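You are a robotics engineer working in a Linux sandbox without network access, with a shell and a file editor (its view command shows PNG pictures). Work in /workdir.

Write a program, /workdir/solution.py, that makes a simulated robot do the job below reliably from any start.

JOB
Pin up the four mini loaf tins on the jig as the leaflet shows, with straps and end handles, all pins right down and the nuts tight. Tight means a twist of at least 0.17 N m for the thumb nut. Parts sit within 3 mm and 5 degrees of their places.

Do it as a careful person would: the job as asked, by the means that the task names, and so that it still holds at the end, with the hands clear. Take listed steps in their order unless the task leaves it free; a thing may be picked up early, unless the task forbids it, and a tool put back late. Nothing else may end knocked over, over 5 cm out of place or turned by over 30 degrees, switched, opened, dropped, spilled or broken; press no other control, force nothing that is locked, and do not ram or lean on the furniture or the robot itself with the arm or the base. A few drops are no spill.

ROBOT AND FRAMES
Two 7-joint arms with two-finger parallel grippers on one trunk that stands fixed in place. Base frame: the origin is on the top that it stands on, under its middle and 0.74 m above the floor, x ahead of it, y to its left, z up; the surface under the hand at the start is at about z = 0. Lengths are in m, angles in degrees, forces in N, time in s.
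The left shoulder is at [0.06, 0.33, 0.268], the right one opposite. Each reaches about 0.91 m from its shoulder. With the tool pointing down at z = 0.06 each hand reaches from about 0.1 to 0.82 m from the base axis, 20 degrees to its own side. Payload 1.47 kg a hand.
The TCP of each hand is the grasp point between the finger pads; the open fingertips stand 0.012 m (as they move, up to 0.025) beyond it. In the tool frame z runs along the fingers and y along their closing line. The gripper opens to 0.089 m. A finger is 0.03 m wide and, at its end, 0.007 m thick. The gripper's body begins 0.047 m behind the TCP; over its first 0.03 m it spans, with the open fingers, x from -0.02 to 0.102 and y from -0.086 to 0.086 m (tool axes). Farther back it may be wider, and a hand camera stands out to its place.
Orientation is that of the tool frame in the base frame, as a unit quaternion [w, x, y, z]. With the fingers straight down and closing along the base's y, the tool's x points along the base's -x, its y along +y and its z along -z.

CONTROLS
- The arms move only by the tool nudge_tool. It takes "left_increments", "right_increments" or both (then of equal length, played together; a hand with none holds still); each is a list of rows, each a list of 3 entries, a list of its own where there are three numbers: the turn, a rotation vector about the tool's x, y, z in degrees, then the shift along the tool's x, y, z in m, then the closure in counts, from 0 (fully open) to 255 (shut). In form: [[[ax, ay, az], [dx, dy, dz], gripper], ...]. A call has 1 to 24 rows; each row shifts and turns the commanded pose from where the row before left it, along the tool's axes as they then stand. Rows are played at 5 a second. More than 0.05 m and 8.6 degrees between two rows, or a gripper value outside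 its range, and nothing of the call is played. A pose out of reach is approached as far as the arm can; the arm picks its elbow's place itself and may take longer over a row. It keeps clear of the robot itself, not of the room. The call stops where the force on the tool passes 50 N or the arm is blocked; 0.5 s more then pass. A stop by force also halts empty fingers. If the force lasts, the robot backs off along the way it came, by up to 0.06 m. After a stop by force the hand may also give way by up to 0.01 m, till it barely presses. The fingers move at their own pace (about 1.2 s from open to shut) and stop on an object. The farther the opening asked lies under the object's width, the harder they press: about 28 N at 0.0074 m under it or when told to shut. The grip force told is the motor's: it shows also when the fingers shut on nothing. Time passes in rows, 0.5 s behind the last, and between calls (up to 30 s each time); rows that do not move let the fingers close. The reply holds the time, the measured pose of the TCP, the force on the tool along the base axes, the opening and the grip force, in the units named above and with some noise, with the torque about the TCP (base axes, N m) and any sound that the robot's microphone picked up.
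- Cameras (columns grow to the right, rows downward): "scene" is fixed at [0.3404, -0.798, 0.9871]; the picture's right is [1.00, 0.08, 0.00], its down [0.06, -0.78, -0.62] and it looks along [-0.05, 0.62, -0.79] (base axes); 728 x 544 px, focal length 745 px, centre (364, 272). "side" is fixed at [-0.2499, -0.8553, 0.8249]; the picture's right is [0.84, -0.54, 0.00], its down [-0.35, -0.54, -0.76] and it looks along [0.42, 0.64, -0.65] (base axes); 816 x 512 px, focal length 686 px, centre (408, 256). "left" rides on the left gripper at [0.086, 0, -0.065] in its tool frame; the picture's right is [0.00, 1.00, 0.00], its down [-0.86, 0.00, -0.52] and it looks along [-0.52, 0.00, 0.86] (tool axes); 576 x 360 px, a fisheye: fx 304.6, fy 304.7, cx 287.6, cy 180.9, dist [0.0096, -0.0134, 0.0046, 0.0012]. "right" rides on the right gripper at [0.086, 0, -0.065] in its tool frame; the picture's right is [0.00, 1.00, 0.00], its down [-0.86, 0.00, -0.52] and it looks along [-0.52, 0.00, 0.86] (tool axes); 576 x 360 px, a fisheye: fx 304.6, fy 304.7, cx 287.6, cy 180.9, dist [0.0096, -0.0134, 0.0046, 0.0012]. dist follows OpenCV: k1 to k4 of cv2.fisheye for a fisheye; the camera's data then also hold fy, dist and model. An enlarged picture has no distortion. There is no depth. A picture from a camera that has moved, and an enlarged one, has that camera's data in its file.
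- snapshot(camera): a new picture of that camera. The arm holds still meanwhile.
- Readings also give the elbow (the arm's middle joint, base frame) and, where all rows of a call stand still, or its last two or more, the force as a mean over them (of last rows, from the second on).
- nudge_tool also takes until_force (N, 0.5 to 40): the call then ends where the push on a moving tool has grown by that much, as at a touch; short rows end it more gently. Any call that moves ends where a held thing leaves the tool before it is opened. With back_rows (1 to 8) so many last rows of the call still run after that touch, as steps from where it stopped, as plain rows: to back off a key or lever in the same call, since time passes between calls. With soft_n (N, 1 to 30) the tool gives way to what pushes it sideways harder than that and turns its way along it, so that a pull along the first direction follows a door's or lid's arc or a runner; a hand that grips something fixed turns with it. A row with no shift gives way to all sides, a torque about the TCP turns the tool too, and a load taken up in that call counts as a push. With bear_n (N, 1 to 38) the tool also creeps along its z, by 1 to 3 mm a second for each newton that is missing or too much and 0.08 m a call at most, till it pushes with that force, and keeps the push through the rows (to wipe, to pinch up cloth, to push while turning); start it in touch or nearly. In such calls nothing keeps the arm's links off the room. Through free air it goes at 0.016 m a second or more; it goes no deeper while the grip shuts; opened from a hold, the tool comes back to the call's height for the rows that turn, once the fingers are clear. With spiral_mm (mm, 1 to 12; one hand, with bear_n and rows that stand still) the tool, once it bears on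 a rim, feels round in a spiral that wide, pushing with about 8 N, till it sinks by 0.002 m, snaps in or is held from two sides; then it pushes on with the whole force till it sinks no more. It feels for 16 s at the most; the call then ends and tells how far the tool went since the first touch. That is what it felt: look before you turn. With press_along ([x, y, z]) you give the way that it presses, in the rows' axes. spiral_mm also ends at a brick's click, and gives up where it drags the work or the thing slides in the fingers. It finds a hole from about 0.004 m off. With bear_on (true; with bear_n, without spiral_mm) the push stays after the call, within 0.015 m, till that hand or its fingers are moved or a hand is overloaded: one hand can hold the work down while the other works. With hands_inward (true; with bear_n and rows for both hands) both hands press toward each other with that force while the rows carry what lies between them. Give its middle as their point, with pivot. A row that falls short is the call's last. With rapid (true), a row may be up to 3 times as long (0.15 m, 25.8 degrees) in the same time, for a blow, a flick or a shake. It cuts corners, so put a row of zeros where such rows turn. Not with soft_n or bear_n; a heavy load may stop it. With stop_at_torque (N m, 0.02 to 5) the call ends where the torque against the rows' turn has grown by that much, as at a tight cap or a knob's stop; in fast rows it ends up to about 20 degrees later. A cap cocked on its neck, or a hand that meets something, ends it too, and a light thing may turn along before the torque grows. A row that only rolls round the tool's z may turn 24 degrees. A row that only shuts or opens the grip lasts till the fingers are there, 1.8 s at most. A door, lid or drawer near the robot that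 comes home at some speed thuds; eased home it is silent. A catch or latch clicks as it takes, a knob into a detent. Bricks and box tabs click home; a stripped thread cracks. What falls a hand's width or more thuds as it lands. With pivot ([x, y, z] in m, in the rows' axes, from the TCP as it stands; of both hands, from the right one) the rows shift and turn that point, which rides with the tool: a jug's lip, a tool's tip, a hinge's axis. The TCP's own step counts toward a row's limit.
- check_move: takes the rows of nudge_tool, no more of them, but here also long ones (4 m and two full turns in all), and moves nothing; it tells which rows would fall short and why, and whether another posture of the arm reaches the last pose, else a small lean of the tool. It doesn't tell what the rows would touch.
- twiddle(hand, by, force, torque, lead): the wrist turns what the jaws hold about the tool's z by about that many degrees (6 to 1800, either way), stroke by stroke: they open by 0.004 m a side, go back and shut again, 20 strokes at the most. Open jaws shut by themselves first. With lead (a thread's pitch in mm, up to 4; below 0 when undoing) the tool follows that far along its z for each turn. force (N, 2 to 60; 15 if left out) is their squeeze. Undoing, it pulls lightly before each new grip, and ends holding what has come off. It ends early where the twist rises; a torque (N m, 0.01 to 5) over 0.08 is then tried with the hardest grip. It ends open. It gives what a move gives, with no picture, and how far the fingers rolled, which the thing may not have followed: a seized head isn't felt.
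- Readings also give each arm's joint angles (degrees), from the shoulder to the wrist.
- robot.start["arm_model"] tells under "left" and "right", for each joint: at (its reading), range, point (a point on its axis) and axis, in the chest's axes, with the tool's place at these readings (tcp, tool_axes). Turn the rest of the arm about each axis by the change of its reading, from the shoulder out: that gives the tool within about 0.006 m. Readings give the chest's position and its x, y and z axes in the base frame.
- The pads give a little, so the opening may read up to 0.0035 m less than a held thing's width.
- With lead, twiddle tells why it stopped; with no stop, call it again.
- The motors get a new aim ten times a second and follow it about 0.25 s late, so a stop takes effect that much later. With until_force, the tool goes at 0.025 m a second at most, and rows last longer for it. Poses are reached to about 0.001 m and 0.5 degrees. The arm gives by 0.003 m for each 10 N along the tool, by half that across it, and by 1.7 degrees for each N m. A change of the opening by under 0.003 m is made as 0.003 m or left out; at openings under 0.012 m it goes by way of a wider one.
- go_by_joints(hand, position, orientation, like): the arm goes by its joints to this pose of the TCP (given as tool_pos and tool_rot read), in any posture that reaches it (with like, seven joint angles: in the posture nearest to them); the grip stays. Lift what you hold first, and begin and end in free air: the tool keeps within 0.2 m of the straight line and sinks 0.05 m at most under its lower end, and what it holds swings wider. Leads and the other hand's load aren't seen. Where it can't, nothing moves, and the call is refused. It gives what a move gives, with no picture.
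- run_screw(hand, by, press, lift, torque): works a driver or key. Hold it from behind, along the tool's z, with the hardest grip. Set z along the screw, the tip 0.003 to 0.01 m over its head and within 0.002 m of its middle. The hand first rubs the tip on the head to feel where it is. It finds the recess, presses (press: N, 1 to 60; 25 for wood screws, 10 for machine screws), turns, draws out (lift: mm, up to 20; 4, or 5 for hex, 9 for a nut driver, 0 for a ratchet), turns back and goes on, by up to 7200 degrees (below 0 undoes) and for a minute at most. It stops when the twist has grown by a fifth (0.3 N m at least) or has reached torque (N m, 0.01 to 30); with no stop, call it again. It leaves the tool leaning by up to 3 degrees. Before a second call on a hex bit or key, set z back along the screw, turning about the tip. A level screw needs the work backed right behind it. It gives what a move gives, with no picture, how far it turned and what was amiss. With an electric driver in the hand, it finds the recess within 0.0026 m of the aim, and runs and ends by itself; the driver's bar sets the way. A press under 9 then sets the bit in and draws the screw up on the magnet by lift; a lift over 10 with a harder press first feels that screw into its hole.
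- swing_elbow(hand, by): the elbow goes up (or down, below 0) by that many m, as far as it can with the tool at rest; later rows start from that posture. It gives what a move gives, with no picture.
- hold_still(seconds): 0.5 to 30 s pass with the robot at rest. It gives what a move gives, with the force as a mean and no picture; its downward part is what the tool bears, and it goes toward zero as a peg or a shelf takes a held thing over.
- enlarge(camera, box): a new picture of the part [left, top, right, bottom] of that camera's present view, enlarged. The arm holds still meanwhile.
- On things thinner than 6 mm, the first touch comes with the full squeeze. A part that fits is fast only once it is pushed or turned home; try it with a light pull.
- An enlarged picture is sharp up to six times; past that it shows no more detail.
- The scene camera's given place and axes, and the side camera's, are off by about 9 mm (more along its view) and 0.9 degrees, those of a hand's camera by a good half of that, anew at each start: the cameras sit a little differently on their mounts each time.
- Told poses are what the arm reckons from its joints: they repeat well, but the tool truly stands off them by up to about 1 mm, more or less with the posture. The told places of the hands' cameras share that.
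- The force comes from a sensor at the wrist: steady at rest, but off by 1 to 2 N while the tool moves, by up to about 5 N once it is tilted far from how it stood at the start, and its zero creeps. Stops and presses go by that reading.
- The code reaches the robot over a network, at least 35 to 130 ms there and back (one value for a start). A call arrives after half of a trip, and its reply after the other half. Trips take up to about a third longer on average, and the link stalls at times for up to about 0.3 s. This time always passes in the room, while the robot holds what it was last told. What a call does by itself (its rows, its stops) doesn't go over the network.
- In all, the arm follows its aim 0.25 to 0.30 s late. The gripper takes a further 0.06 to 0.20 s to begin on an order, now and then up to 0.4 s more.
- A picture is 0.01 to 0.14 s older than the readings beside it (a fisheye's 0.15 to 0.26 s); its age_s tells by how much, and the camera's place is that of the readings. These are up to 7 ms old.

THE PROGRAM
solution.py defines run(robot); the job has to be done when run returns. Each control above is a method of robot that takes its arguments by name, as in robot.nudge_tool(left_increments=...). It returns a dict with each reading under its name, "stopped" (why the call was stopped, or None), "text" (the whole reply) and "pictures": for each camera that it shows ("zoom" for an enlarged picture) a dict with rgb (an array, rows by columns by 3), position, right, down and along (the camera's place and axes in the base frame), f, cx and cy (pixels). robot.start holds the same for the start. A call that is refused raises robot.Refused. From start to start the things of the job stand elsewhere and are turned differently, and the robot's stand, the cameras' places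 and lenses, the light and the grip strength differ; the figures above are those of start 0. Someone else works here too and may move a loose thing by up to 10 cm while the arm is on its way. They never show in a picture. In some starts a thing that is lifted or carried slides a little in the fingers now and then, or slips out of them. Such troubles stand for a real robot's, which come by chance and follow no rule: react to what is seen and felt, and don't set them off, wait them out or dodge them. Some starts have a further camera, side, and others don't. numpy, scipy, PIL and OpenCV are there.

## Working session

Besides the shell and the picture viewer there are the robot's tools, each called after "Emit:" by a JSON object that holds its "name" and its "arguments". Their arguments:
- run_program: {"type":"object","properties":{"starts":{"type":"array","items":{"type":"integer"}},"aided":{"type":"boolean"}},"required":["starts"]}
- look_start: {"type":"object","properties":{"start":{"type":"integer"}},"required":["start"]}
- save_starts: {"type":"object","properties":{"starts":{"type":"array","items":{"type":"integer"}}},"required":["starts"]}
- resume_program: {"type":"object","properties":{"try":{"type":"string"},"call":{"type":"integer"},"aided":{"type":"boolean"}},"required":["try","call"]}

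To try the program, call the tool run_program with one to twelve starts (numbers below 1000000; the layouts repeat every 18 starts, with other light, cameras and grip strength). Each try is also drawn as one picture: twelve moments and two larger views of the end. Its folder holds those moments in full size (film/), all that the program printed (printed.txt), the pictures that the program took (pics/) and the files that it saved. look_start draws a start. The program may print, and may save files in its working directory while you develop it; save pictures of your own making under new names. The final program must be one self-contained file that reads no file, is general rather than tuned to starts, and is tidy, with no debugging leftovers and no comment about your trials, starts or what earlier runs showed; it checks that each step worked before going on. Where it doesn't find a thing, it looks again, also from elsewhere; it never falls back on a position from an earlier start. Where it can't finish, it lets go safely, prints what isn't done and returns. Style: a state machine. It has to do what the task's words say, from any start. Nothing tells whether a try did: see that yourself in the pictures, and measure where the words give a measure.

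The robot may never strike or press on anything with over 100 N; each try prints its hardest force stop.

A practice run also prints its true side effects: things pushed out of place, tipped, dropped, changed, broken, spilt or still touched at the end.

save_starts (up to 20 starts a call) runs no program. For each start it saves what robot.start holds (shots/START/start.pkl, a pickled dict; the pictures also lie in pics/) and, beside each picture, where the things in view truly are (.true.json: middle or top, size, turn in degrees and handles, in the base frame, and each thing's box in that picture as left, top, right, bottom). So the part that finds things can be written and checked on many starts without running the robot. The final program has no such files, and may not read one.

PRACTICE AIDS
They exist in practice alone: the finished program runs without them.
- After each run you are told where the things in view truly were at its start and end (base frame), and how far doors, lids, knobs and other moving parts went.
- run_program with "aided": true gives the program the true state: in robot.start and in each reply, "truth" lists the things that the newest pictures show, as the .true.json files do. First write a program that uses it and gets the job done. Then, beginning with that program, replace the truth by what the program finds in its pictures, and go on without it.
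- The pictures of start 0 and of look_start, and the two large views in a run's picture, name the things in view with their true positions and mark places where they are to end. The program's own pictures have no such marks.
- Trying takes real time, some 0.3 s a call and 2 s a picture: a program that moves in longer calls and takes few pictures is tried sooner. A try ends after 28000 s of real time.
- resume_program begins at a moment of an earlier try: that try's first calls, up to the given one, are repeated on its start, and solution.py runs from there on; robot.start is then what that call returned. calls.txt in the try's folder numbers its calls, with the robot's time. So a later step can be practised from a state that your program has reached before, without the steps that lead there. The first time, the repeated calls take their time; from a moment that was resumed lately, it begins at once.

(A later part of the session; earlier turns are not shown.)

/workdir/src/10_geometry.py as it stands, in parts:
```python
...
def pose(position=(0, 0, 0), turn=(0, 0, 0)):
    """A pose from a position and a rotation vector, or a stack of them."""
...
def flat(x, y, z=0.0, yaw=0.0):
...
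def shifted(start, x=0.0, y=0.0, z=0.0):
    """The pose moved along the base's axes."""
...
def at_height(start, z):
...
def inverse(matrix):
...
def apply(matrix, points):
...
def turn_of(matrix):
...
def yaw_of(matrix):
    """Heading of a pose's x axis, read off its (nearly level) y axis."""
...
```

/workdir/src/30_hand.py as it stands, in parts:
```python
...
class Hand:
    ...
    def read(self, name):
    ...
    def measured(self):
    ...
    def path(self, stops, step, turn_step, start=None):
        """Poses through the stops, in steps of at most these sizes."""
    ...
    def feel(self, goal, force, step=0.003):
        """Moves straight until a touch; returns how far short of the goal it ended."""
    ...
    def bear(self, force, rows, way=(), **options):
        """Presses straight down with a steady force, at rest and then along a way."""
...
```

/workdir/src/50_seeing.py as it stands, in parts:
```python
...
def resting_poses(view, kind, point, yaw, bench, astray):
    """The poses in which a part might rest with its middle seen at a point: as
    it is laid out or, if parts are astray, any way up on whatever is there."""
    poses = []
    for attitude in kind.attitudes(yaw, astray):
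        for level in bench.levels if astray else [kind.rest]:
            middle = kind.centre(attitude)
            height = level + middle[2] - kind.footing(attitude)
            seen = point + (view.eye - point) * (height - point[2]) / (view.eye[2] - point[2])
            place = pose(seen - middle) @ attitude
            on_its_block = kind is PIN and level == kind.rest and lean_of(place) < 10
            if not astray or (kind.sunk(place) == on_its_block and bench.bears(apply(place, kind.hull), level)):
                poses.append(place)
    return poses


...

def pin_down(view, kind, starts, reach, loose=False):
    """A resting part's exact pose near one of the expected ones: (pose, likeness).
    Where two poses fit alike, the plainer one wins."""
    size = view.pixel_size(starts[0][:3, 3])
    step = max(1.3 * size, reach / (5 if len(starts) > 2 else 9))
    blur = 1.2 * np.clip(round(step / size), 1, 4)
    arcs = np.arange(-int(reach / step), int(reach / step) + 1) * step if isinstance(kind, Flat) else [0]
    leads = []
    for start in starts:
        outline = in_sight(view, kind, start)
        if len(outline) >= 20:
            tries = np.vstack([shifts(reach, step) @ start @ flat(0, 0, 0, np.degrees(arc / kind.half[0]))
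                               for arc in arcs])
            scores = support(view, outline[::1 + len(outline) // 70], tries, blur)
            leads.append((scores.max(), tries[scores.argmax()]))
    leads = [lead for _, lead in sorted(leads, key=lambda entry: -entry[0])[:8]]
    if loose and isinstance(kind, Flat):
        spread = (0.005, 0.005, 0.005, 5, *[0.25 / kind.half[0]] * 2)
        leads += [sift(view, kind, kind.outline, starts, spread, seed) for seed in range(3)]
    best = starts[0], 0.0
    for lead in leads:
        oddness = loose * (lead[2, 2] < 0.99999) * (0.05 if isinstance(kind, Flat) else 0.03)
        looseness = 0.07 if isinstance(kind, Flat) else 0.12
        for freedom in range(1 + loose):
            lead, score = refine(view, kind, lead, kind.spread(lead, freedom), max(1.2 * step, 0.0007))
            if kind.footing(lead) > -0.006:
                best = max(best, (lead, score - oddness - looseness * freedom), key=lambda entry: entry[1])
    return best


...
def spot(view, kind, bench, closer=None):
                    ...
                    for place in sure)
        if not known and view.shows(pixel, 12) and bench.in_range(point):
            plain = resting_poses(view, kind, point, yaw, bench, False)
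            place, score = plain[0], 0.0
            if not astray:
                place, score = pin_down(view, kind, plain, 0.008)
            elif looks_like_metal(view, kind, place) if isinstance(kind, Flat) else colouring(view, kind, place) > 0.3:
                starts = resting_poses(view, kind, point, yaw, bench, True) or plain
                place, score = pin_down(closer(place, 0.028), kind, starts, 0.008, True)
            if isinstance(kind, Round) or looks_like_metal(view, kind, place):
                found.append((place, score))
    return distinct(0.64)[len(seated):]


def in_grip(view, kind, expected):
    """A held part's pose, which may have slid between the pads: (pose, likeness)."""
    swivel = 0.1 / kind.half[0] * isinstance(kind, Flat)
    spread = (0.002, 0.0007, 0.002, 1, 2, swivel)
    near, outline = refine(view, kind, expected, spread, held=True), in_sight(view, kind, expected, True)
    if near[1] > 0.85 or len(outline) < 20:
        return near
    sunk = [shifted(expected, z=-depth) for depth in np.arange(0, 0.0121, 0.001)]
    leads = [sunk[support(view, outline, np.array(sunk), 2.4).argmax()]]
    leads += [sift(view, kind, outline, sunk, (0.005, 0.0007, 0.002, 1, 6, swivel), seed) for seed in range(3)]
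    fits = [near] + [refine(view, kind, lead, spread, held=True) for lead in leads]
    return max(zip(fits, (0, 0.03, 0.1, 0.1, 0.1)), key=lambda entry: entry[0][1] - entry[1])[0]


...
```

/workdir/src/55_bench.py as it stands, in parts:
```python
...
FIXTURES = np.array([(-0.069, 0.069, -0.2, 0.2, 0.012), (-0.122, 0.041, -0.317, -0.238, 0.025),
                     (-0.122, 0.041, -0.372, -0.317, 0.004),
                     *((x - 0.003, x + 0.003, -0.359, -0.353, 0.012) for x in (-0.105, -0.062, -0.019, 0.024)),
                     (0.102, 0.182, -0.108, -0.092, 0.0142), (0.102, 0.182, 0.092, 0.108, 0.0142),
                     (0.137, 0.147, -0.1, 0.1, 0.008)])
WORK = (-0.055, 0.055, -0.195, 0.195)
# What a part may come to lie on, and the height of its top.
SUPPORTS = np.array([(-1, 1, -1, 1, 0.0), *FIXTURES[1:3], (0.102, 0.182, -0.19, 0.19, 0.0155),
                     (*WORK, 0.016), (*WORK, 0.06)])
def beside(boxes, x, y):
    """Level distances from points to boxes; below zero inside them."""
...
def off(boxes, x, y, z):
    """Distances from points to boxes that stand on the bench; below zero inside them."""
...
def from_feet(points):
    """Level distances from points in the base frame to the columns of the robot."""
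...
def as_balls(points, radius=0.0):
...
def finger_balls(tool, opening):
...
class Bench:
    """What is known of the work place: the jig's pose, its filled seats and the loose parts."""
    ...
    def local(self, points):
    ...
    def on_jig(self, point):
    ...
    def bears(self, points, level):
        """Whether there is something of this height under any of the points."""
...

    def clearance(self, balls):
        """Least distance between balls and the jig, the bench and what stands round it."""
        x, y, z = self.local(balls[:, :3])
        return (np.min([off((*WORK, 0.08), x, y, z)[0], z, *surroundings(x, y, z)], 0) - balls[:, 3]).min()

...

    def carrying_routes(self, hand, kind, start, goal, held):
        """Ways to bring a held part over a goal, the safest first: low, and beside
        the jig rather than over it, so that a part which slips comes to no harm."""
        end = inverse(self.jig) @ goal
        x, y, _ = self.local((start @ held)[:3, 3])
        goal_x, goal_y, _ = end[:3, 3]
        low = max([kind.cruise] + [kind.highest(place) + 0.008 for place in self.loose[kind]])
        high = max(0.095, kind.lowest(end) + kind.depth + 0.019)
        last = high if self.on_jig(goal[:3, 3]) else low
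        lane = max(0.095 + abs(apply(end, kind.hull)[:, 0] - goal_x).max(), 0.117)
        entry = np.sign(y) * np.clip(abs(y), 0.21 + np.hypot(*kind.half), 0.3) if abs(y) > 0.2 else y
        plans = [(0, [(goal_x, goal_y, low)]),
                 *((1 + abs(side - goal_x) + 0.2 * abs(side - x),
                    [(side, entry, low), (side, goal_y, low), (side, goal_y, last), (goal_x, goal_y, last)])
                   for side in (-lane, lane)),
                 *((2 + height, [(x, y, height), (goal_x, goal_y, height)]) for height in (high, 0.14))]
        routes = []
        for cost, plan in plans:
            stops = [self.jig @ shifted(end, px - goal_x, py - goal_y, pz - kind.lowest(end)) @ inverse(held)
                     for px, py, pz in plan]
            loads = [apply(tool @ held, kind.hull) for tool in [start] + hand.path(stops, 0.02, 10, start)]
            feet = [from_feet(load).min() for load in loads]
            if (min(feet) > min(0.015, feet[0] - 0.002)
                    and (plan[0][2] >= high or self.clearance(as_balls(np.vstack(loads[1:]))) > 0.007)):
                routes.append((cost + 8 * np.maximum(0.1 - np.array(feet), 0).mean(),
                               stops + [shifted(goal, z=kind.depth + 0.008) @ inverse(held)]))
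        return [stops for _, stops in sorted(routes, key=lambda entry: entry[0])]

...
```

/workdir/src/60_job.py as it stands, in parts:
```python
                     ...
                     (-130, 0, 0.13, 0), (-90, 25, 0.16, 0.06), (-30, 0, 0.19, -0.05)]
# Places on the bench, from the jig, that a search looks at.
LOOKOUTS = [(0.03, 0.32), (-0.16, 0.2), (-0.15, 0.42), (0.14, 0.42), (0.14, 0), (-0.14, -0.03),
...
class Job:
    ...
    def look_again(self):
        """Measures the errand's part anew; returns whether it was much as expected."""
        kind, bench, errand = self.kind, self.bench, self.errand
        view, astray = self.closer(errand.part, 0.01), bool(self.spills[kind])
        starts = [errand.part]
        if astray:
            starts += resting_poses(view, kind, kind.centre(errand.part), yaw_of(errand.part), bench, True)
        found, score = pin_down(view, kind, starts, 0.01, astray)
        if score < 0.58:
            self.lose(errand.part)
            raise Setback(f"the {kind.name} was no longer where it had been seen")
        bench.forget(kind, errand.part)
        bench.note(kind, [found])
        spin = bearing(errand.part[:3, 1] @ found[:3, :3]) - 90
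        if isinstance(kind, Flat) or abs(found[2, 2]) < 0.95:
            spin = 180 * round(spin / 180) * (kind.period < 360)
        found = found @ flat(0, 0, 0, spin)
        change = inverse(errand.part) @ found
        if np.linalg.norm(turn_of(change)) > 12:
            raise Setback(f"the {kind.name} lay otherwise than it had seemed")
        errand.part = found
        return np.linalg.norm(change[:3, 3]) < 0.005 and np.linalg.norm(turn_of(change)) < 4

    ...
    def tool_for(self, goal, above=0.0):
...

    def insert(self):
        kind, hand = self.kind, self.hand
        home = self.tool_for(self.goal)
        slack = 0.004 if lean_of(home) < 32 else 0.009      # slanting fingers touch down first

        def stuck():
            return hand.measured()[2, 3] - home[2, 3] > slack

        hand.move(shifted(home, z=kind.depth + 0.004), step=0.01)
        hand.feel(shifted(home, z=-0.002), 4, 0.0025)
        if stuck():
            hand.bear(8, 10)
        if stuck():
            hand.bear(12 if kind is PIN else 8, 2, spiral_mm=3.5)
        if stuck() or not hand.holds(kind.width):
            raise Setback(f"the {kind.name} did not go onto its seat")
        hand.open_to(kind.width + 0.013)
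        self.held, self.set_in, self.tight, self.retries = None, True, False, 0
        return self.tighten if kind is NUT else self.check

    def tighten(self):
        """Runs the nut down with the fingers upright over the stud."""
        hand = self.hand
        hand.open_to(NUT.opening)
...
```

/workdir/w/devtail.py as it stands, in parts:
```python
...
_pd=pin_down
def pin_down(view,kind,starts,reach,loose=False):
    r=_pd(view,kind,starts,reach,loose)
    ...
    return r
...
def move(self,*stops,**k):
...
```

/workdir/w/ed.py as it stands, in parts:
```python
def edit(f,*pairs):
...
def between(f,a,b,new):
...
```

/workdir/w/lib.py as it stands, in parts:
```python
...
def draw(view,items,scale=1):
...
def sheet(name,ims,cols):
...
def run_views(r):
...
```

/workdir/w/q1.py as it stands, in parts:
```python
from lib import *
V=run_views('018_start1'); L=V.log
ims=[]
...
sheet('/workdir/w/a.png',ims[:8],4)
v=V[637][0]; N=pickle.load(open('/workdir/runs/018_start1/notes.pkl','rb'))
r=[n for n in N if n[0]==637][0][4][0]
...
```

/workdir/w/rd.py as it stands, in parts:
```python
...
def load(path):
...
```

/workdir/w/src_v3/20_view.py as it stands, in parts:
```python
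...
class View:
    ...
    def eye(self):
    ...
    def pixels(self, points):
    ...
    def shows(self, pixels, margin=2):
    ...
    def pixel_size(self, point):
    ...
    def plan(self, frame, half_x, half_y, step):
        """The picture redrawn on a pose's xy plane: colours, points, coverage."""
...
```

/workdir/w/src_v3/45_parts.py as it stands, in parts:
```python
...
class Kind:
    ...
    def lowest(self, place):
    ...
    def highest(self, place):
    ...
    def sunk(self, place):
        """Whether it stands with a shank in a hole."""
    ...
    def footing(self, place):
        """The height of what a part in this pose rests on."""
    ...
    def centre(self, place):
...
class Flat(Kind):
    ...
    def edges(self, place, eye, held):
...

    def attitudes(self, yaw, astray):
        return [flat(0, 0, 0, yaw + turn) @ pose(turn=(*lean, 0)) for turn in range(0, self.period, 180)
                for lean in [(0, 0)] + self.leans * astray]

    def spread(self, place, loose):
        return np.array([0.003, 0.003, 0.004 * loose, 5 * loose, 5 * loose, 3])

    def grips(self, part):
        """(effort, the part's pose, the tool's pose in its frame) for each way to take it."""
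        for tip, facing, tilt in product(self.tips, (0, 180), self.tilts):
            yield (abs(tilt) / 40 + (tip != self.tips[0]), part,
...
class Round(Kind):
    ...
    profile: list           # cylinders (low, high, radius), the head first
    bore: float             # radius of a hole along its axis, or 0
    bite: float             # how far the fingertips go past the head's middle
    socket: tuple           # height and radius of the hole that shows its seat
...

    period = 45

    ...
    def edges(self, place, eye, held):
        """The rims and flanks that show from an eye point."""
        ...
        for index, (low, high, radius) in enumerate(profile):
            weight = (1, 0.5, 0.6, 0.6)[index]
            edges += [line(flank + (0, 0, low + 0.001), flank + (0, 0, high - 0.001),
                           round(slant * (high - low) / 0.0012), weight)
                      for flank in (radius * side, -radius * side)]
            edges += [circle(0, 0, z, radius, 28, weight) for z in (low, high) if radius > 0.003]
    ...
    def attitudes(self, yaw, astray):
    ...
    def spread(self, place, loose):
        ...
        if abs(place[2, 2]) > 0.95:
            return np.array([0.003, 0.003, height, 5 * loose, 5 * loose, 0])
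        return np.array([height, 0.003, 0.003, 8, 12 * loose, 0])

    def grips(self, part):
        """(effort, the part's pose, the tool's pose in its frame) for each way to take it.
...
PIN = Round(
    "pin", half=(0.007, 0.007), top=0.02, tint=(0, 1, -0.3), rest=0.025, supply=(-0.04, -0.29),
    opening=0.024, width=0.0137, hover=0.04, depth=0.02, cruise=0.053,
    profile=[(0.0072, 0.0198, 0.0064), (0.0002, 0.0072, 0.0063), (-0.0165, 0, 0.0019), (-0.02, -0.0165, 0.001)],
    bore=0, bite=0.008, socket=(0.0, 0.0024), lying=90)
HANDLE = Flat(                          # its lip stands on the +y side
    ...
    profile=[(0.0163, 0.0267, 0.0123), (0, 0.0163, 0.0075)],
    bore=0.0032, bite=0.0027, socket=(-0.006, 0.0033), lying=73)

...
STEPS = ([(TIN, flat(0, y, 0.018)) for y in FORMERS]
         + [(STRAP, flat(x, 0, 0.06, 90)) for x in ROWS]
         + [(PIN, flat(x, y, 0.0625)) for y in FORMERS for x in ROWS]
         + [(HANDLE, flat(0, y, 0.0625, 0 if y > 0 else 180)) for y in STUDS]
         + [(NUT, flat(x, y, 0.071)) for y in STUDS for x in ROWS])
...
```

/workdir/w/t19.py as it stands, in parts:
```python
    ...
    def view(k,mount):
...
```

View /workdir/w/a.png

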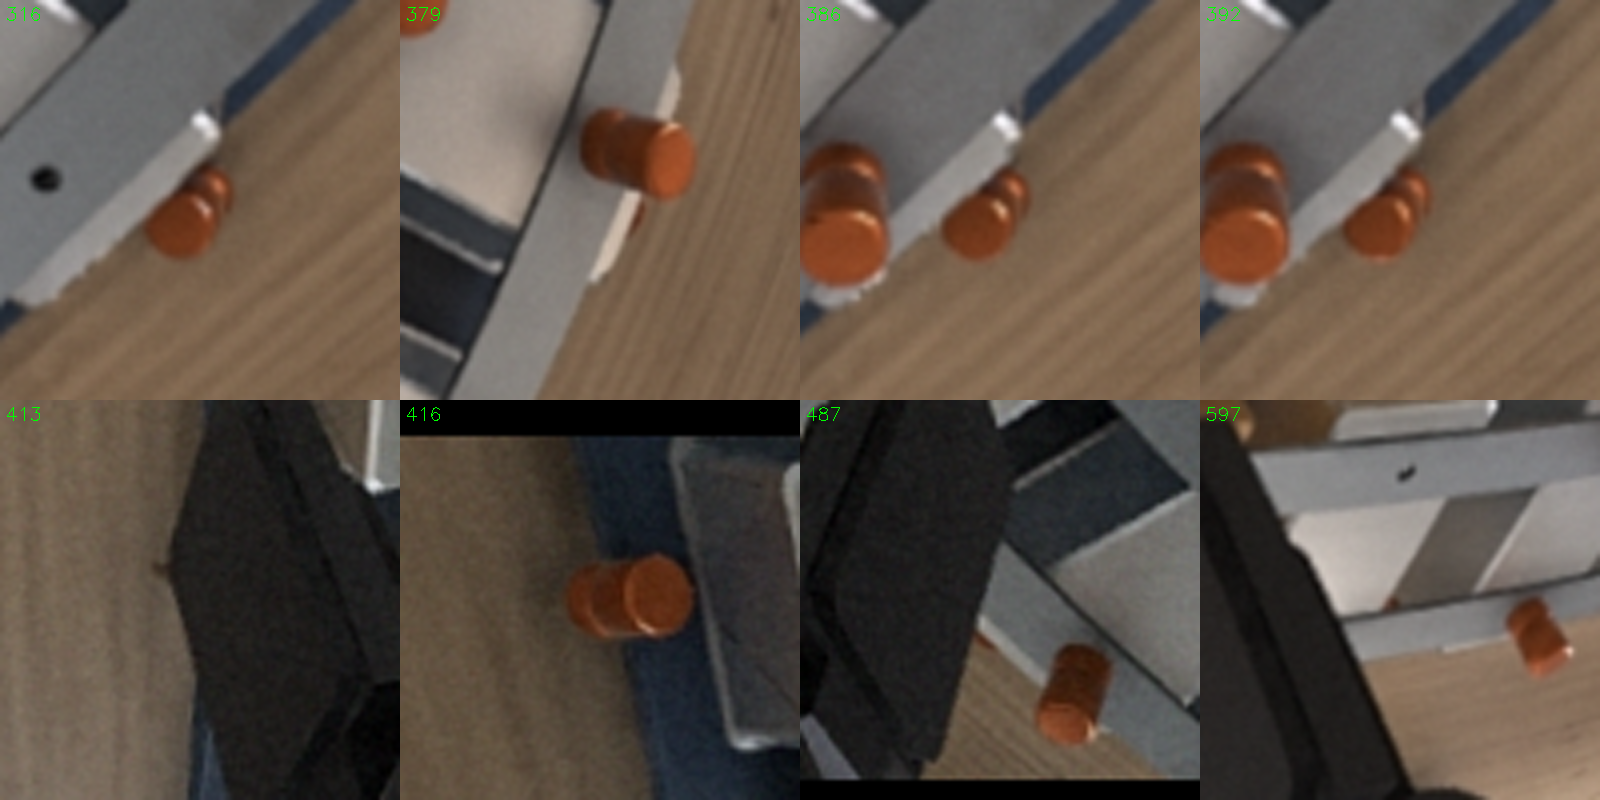

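View /workdir/w/b.png

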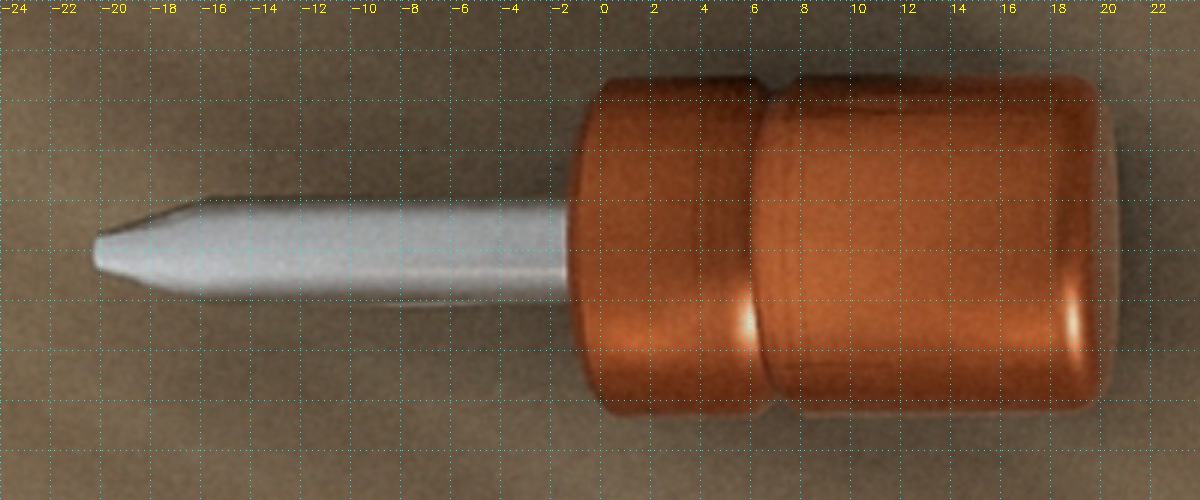

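```bash
cd /workdir; cat > w/e1.py <<'E'
from ed import *
edit('45_parts.py',
('''    bore: float             # radius of a hole along its axis, or 0
''','''    bulge: float            # how far the head's flanks stand out beyond its rims
    bore: float             # radius of a hole along its axis, or 0
'''),
('''            weight = (1, 0.5, 0.6, 0.6)[index]
''','''            weight, girth = (1, 0.5, 0.6, 0.6)[index], radius + self.bulge * (index < 2)
'''),
("for flank in (radius * side, -radius * side)]","for flank in (girth * side, -girth * side)]"),
('''    def attitudes(self, yaw, astray):
        others = [pose(turn=(0, 180, 0))] + [flat(0, 0, 0, turn) @ pose(turn=(0, lean, 0))
                                             for turn in range(0, 360, 15) for lean in {90, self.lying}]
        return [np.eye(4)] + others * astray
''','''    def attitudes(self, yaw, astray):
        ways = [*product(range(0, 360, 15), {90, self.lying}), (0, 180),
                *product(range(0, 360, 24), (24, 42, 60, 110, 130))]
        return [flat(0, 0, 0, turn) @ pose(turn=(0, lean, 0)) for turn, lean in [(0, 0)] + ways * astray]

    def needs_prop(self, place):
        """Whether it could not stay in a pose without leaning on something."""
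        lean = np.degrees(np.arccos(np.clip(place[2, 2], -1, 1)))
        return min(abs(lean - steady) for steady in (0, self.lying, 90, 180)) > 8
'''),
('''    def spread(self, place, loose):
        return np.array([0.003, 0.003, 0.004''','''    def needs_prop(self, place):
        """A flat part may lean on its like or on things far from its corners."""
        return False

    def spread(self, place, loose):
        return np.array([0.003, 0.003, 0.004'''),
("(-0.0165, 0, 0.0019), (-0.02, -0.0165, 0.001)],\n    bore=0,","(-0.0165, 0, 0.002), (-0.02, -0.0165, 0.0012)],\n    bulge=0.0003, bore=0,"),
("    bore=0.0032, bite","    bulge=0, bore=0.0032, bite"),
('''            return np.array([0.003, 0.003, height, 5 * loose, 5 * loose, 0])
        return np.array([height, 0.003, 0.003, 8, 12 * loose, 0])''','''            return np.array([0.003, 0.003, height, 5 * loose, 5 * loose, 0])
        if self.needs_prop(place):
            return np.array([0.002, 0.002, 0.002, 10, 10, 0])
        return np.array([height, 0.003, 0.003, 8, 12 * loose, 0])'''),
)
edit('50_seeing.py',
('''            if not astray or (kind.sunk(place) == on_its_block and bench.bears(apply(place, kind.hull), level)):
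''','''            if not astray or (kind.sunk(place) == on_its_block and bench.bears(apply(place, kind.hull), level)
                              and bench.steadies(kind, place, 0.008)):
'''),
('''def pin_down(view, kind, starts, reach, loose=False):
    """A resting part's exact pose near one of the expected ones: (pose, likeness).
    Where two poses fit alike, the plainer one wins."""
    size = view.pixel_size(starts[0][:3, 3])
''','''def pin_down(view, kind, starts, reach, bench=None):
    """A resting part's exact pose near one of the expected ones: (pose, likeness).
    With a bench, the part may lean on what is there; of two poses that fit alike,
    the plainer one wins."""
    size, loose = view.pixel_size(starts[0][:3, 3]), bench is not None
'''),
('''            if kind.footing(lead) > -0.006:
                best = max(best, (lead, score - oddness - looseness * freedom), key=lambda entry: entry[1])
''','''            if kind.footing(lead) > -0.006 and (not loose or bench.steadies(kind, lead, 0.005)):
                doubt = oddness + max(looseness * freedom, 0.08 * kind.needs_prop(lead))
                best = max(best, (lead, score - doubt), key=lambda entry: entry[1])
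'''),
("starts, 0.008, True)","starts, 0.008, bench)"),
('''    return max(zip(fits, (0, 0.03, 0.1, 0.1, 0.1)), key''','''    doubts = [0, 0.03] + [0.1 if isinstance(kind, Flat) else 0.2] * 3
    return max(zip(fits, doubts), key'''),
)
edit('55_bench.py',
("SUPPORTS = np.array([(-1, 1, -1, 1, 0.0), *FIXTURES[1:3],","SUPPORTS = np.array([(-1, 1, -1, 1, 0.0), *FIXTURES[:3],"),
('''    def clearance(self, balls):''','''    def steadies(self, kind, place, within):
        """Whether a part stays in a pose, by itself or against something within reach."""
        if not kind.needs_prop(place) or self.on_jig(place[:3, 3]):
            return True
        x, y, z = self.local(apply(place, kind.hull))
        return abs(min(off(np.vstack([FIXTURES, (*WORK, 0.06)]), x, y, z)[FIXTURES_OK].min(), 1)) < within

    def clearance(self, balls):'''),
('''        x, y, z = self.local(apply(place, kind.hull))
        return abs(min(off(np.vstack([FIXTURES, (*WORK, 0.06)]), x, y, z)[FIXTURES_OK].min(), 1)) < within
''','''        boxes = np.vstack([FIXTURES, (*WORK, 0.06)])
        boxes = boxes[boxes[:, 4] > kind.footing(place) + 0.003]
        return abs(off(boxes, *self.local(apply(place, kind.hull))).min(initial=1)) < within
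'''))
between('55_bench.py','''    def carrying_routes(''','''        routes = []''','''    def lane(self, kind, side, y, goal):
        """Points (x, y, height) along one side of the jig and in to a goal that is
        given from the jig, as low as they can be; the way begins at `y`."""
        goal_x, goal_y, _ = goal[:3, 3]
        x = side * max(0.095 + abs(apply(goal, kind.hull)[:, 0] - goal_x).max(), 0.117)
        entry = np.sign(y) * np.clip(abs(y), 0.21 + np.hypot(*kind.half), 0.3) if abs(y) > 0.2 else y
        strays = [other.highest(place) + 0.008 for other, places in self.loose.items() for place in places
                  if beside((x, x, entry, goal_y) if entry < goal_y else (x, x, goal_y, entry),
                            *self.local(place[:3, 3])[:2]).item() < kind.half[0] + other.half[1] + 0.01]
        skim = max([0.025 if side > 0 else 0.02] + strays)
        last = kind.lowest(goal) + kind.depth + 0.008 if self.on_jig(apply(self.jig, goal[:3, 3])) else self.cruise(kind)
        for other, seat in self.filled:
            if isinstance(other, Round) and abs(seat[1, 3] - goal_y) < 0.01 and (seat[0, 3] - goal_x) * side > 0.01:
                last = max(last, other.highest(seat) + 0.008)
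        down = [(x, entry + 0.06 * np.sign(goal_y - entry), skim), (x, goal_y, skim)] * bool(abs(goal_y - entry) > 0.08)
        return [(x, entry, self.cruise(kind)), *(down or [(x, goal_y, self.cruise(kind))]),
                (x, goal_y, last), (goal_x, goal_y, last)]

    def cruise(self, kind):
        return max([kind.cruise] + [kind.highest(place) + 0.008 for place in self.loose[kind]])

    def carrying_routes(self, hand, kind, start, goal, held):
        """Ways to bring a held part over a goal, the safest first: low, and beside
        the jig rather than over it, so that a part which slips comes to no harm."""
        end = inverse(self.jig) @ goal
        x, y, _ = self.local((start @ held)[:3, 3])
        goal_x, goal_y, _ = end[:3, 3]
        high = max(0.095, kind.lowest(end) + kind.depth + 0.019)
        plans = [(0, [(goal_x, goal_y, self.cruise(kind))]),
                 *((1 - side * (goal_x + 0.2 * x), self.lane(kind, side, y, end)) for side in (-1, 1)),
                 *((2 + height, [(x, y, height), (goal_x, goal_y, height)]) for height in (high, 0.14))]
''')
edit('55_bench.py',
('''            loads = [apply(tool @ held, kind.hull) for tool in [start] + hand.path(stops, 0.02, 10, start)]
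            feet = [from_feet(load).min() for load in loads]
            if (min(feet) > min(0.015, feet[0] - 0.002)
                    and (plan[0][2] >= high or self.clearance(as_balls(np.vstack(loads[1:]))) > 0.007)):
''','''            loads = [apply(tool @ held, kind.hull) for tool in [start] + hand.path(stops, 0.02, 10, start)]
            feet = [from_feet(load).min() for load in loads]
            outside = loads[1:1 + len(hand.path(stops[:max(len(stops) - 1, 1)], 0.02, 10, start))]
            if (min(feet) > min(0.015, feet[0] - 0.002)
                    and (plan[0][2] >= high or self.clearance(as_balls(np.vstack(outside))) > 0.007)):
'''))
edit('60_job.py',
("pin_down(view, kind, starts, 0.01, astray)","pin_down(view, kind, starts, 0.01, bench if astray else None)"),
('''# Places on the bench, from the jig, that a search''','''# Where a part that misses its hole is tried next: along and across the fingers.
PROBES = [(0.0025, 0), (-0.0025, 0), (0, 0.002), (0, -0.002), (0.005, 0), (-0.005, 0)]
# Places on the bench, from the jig, that a search'''))
between('60_job.py','''    def insert(self):''','''        if stuck() or not hand.holds''','''    def insert(self):
        """Lowers the part onto its seat.  One that is held in a corner of the pads would
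        swivel if it were rubbed round, so it is lifted and tried a little aside."""
        kind, hand = self.kind, self.hand
        home = self.tool_for(self.goal)
        cornered = isinstance(kind, Round) and self.errand.part[2, 2] < 0.95
        fingertips = finger_balls(home, kind.width)[:, 2].min() - 0.004
        slack = 0.004 + cornered * max(self.goal[2, 3] - fingertips, 0)

        def stuck():
            return hand.measured()[2, 3] - home[2, 3] > slack

        for along, across in [(0, 0)] + PROBES * cornered:
            aim = shifted(home, *apply(flat(0, 0, 0, yaw_of(home)), (along, across, 0)))
            hand.move(*(at_height(end, home[2, 3] + kind.depth + 0.004) for end in (hand.aim, aim)), step=0.01)
            hand.feel(shifted(aim, z=-0.002), 4, 0.0025)
            if stuck():
                hand.bear(6 if cornered else 8, 10)
            if not stuck():
                break
        if stuck() and not cornered:
            hand.bear(12 if kind is PIN else 8, 2, spiral_mm=3.5)
''')
s=open('/workdir/w/devtail.py').read()
s=s.replace("def pin_down(view,kind,starts,reach,loose=False):","def pin_down(view,kind,starts,reach,loose=None):")
open('/workdir/w/devtail.py','w').write(s)
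E
cd w; python3 e1.py; cd ..; w/build.sh dev; cat > w/q3.py <<'E'
from lib import *
import time
V=run_views('018_start1'); N=pickle.load(open('/workdir/runs/018_start1/notes.pkl','rb'))
b=Bench(); b.filled=STEPS[:10]; ims=[]
for i,what,kind,starts,r in N:
    if kind!='pin': continue
    v,b.jig=V[i][:2]
    if what=='in_grip':
        f,s=in_grip(v,PIN,starts); print(i,'in_grip old %.2f %s new %.2f %s %s'%(r[1],np.round((inverse(starts)@r[0])[:3,3]*1e3,1),s,np.round((inverse(starts)@f)[:3,3]*1e3,1),np.round(turn_of(inverse(starts)@f),1)))
    elif len(starts)>1:
        t=time.time(); st=[starts[0]]+resting_poses(v,PIN,PIN.centre(starts[0]),0,b,True); f,s=pin_down(v,PIN,st,0.01,b)
        print(i,'look old %.2f new %.2f'%(r[1],s),len(st),'%.1fs'%(time.time()-t),np.round(b.local(PIN.centre(f)),4),'lean %.0f foot %.4f'%(np.degrees(np.arccos(min(1,f[2,2]))),PIN.footing(f)))
P=np.array([0.225,0.092,0.019])
for i in sorted(V):
    if i>309 and V.kind(i)=='enlarge':
        v,b.jig=V[i][:2]; px=v.pixels(P)
        if v.shows(px,60) and v.pixel_size(P)<0.0003:
            t=time.time(); st=resting_poses(v,PIN,P+(0.003,0,0.01),0,b,True); f,s=pin_down(v,PIN,st,0.008,b)
            print(i,'leaner %.2f'%s,len(st),'%.1fs'%(time.time()-t),np.round(f[:3,3]-P,4),'lean %.0f foot %.4f'%(np.degrees(np.arccos(min(1,f[2,2]))),PIN.footing(f)))
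            ims.append(cv2.resize(draw(v,[(PIN.edges(f,v.eye,False),f,'%d %.2f'%(i,s),(0,255,0))]),(400,400)))
if ims: sheet('/workdir/w/a.png',ims[:8],4)
E
cd w; python3 q3.py
```

```text
2048 solution.py
221 in_grip old 0.83 [ 1.1  0.1 -1.4] new 0.82 [ 1.   0.1 -1.4] [-0.3 -0.1  0. ]
241 in_grip old 0.83 [ 1.4 -0.  -1.1] new 0.83 [ 1.8 -0.  -1.4] [-0.3 -0.9  0. ]
261 in_grip old 0.82 [ 1.4 -0.  -1.2] new 0.81 [ 1.1  0.  -1. ] [-0.1 -0.7  0. ]
281 in_grip old 0.75 [ 1.4  0.  -1. ] new 0.75 [ 1.3  0.2 -1. ] [-0.1 -1.   0. ]
321 look old 0.86 new 0.87 26 0.4s [-0.0626 -0.3016  0.0393] lean 0 foot 0.0250
329 in_grip old 0.84 [ 0.9 -0.  -1. ] new 0.84 [ 1.2 -0.  -1.2] [-0.3 -0.7 -0. ]
343 look old 0.86 new 0.89 35 0.7s [ 0.0237 -0.3015  0.0393] lean 0 foot 0.0250
351 in_grip old 0.84 [ 1.3 -0.  -1.5] new 0.84 [ 1.1  0.1 -1.3] [-0.3 -0.4  0. ]
365 look old 0.85 new 0.87 35 0.5s [-0.1056 -0.3017  0.0393] lean 0 foot 0.0250
442 look old 0.78 new 0.78 26 0.4s [0.2189 0.4723 0.0072] lean 90 foot 0.0000
469 look old 0.81 new 0.82 26 0.5s [0.222  0.4636 0.0072] lean 90 foot -0.0000
509 look old 0.64 new 0.60 26 0.5s [0.2245 0.4638 0.0072] lean 90 foot -0.0000
537 look old 0.85 new 0.84 26 0.4s [0.2261 0.4635 0.0067] lean 84 foot -0.0016
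557 look old 0.76 new 0.78 26 0.4s [0.2266 0.4637 0.0072] lean 90 foot 0.0000
583 look old 0.82 new 0.83 26 0.5s [0.2144 0.4537 0.0072] lean 90 foot -0.0000
613 look old 0.87 new 0.87 26 0.4s [0.0585 0.2888 0.0072] lean 90 foot -0.0000
637 look old 0.84 new 0.85 26 0.4s [0.1184 0.278  0.0065] lean 90 foot -0.0000
645 in_grip old 0.89 [ 5.7 -0.1  0.9] new 0.71 [-0.8  0.5  0.1] [ 0.3 -0.9 -0. ]
647 in_grip old 0.80 [ 0.4 -0.2 -0.1] new 0.88 [ 0.4 -0.1 -0.1] [ 0.5 -0.6  0. ]
682 look old 0.84 new 0.84 314 1.4s [-0.0308  0.1183  0.0672] lean 90 foot 0.0600
689 in_grip old 0.74 [-0.3  0.6 -0.2] new 0.77 [ 0.2  0.6 -0.2] [0.3 1.8 0. ]
317 leaner 0.71 273 1.2s [ 0.0001  0.0002 -0.0003] lean 26 foot 0.0003
329 leaner 0.27 262 1.2s [0.0085 0.0019 0.0134] lean 43 foot 0.0169
387 leaner 0.71 273 1.3s [-0.0034  0.0096 -0.0039] lean 43 foot -0.0003
388 leaner 0.71 273 1.8s [-0.0036  0.0095 -0.0038] lean 42 foot -0.0005
393 leaner 0.69 273 1.7s [-0.0029  0.0096 -0.0037] lean 43 foot -0.0001
394 leaner 0.67 273 1.4s [-0.0027  0.0093 -0.0035] lean 41 foot -0.0003
417 leaner 0.62 174 1.2s [0.0087 0.0006 0.0127] lean 29 foot 0.0137
667 leaner 0.73 230 1.7s [0.0028 0.0057 0.0108] lean 23 foot 0.0109
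672 leaner 0.75 230 1.6s [0.0028 0.0058 0.0107] lean 23 foot 0.0108
```

```bash
cd /workdir; wc -l src/*.py; cat w/build.sh; ls runs | tail -20
```

```text
   84 src/10_geometry.py
  196 src/20_view.py
   53 src/25_arm.py
  213 src/30_hand.py
   83 src/40_jig.py
  240 src/45_parts.py
  221 src/50_seeing.py
  215 src/55_bench.py
  154 src/57_plans.py
  453 src/60_job.py
 1912 total
#!/bin/bash
cd /workdir
cat src/*.py > solution.py
if [ "$1" != final ]; then
  echo "STATES='find_jig calibrate next_step search approach examine grasp drag carry lay_by align insert tighten check recover give_up retreat'.split()" >> solution.py
  cat w/devtail.py >> solution.py
  [ -n "$2" ] && echo "$2" >> solution.py
fi
python3 -c "import solution" && wc -l solution.py
014_start2
014_start35
014_start6
014_start7
014_start8
015_start1
015_start11
015_start12
015_start13
015_start15
015_start2
015_start6
015_start7
016_start1
016_start12
016_start13
016_start2
017_start1
018_start1
018_start12
```

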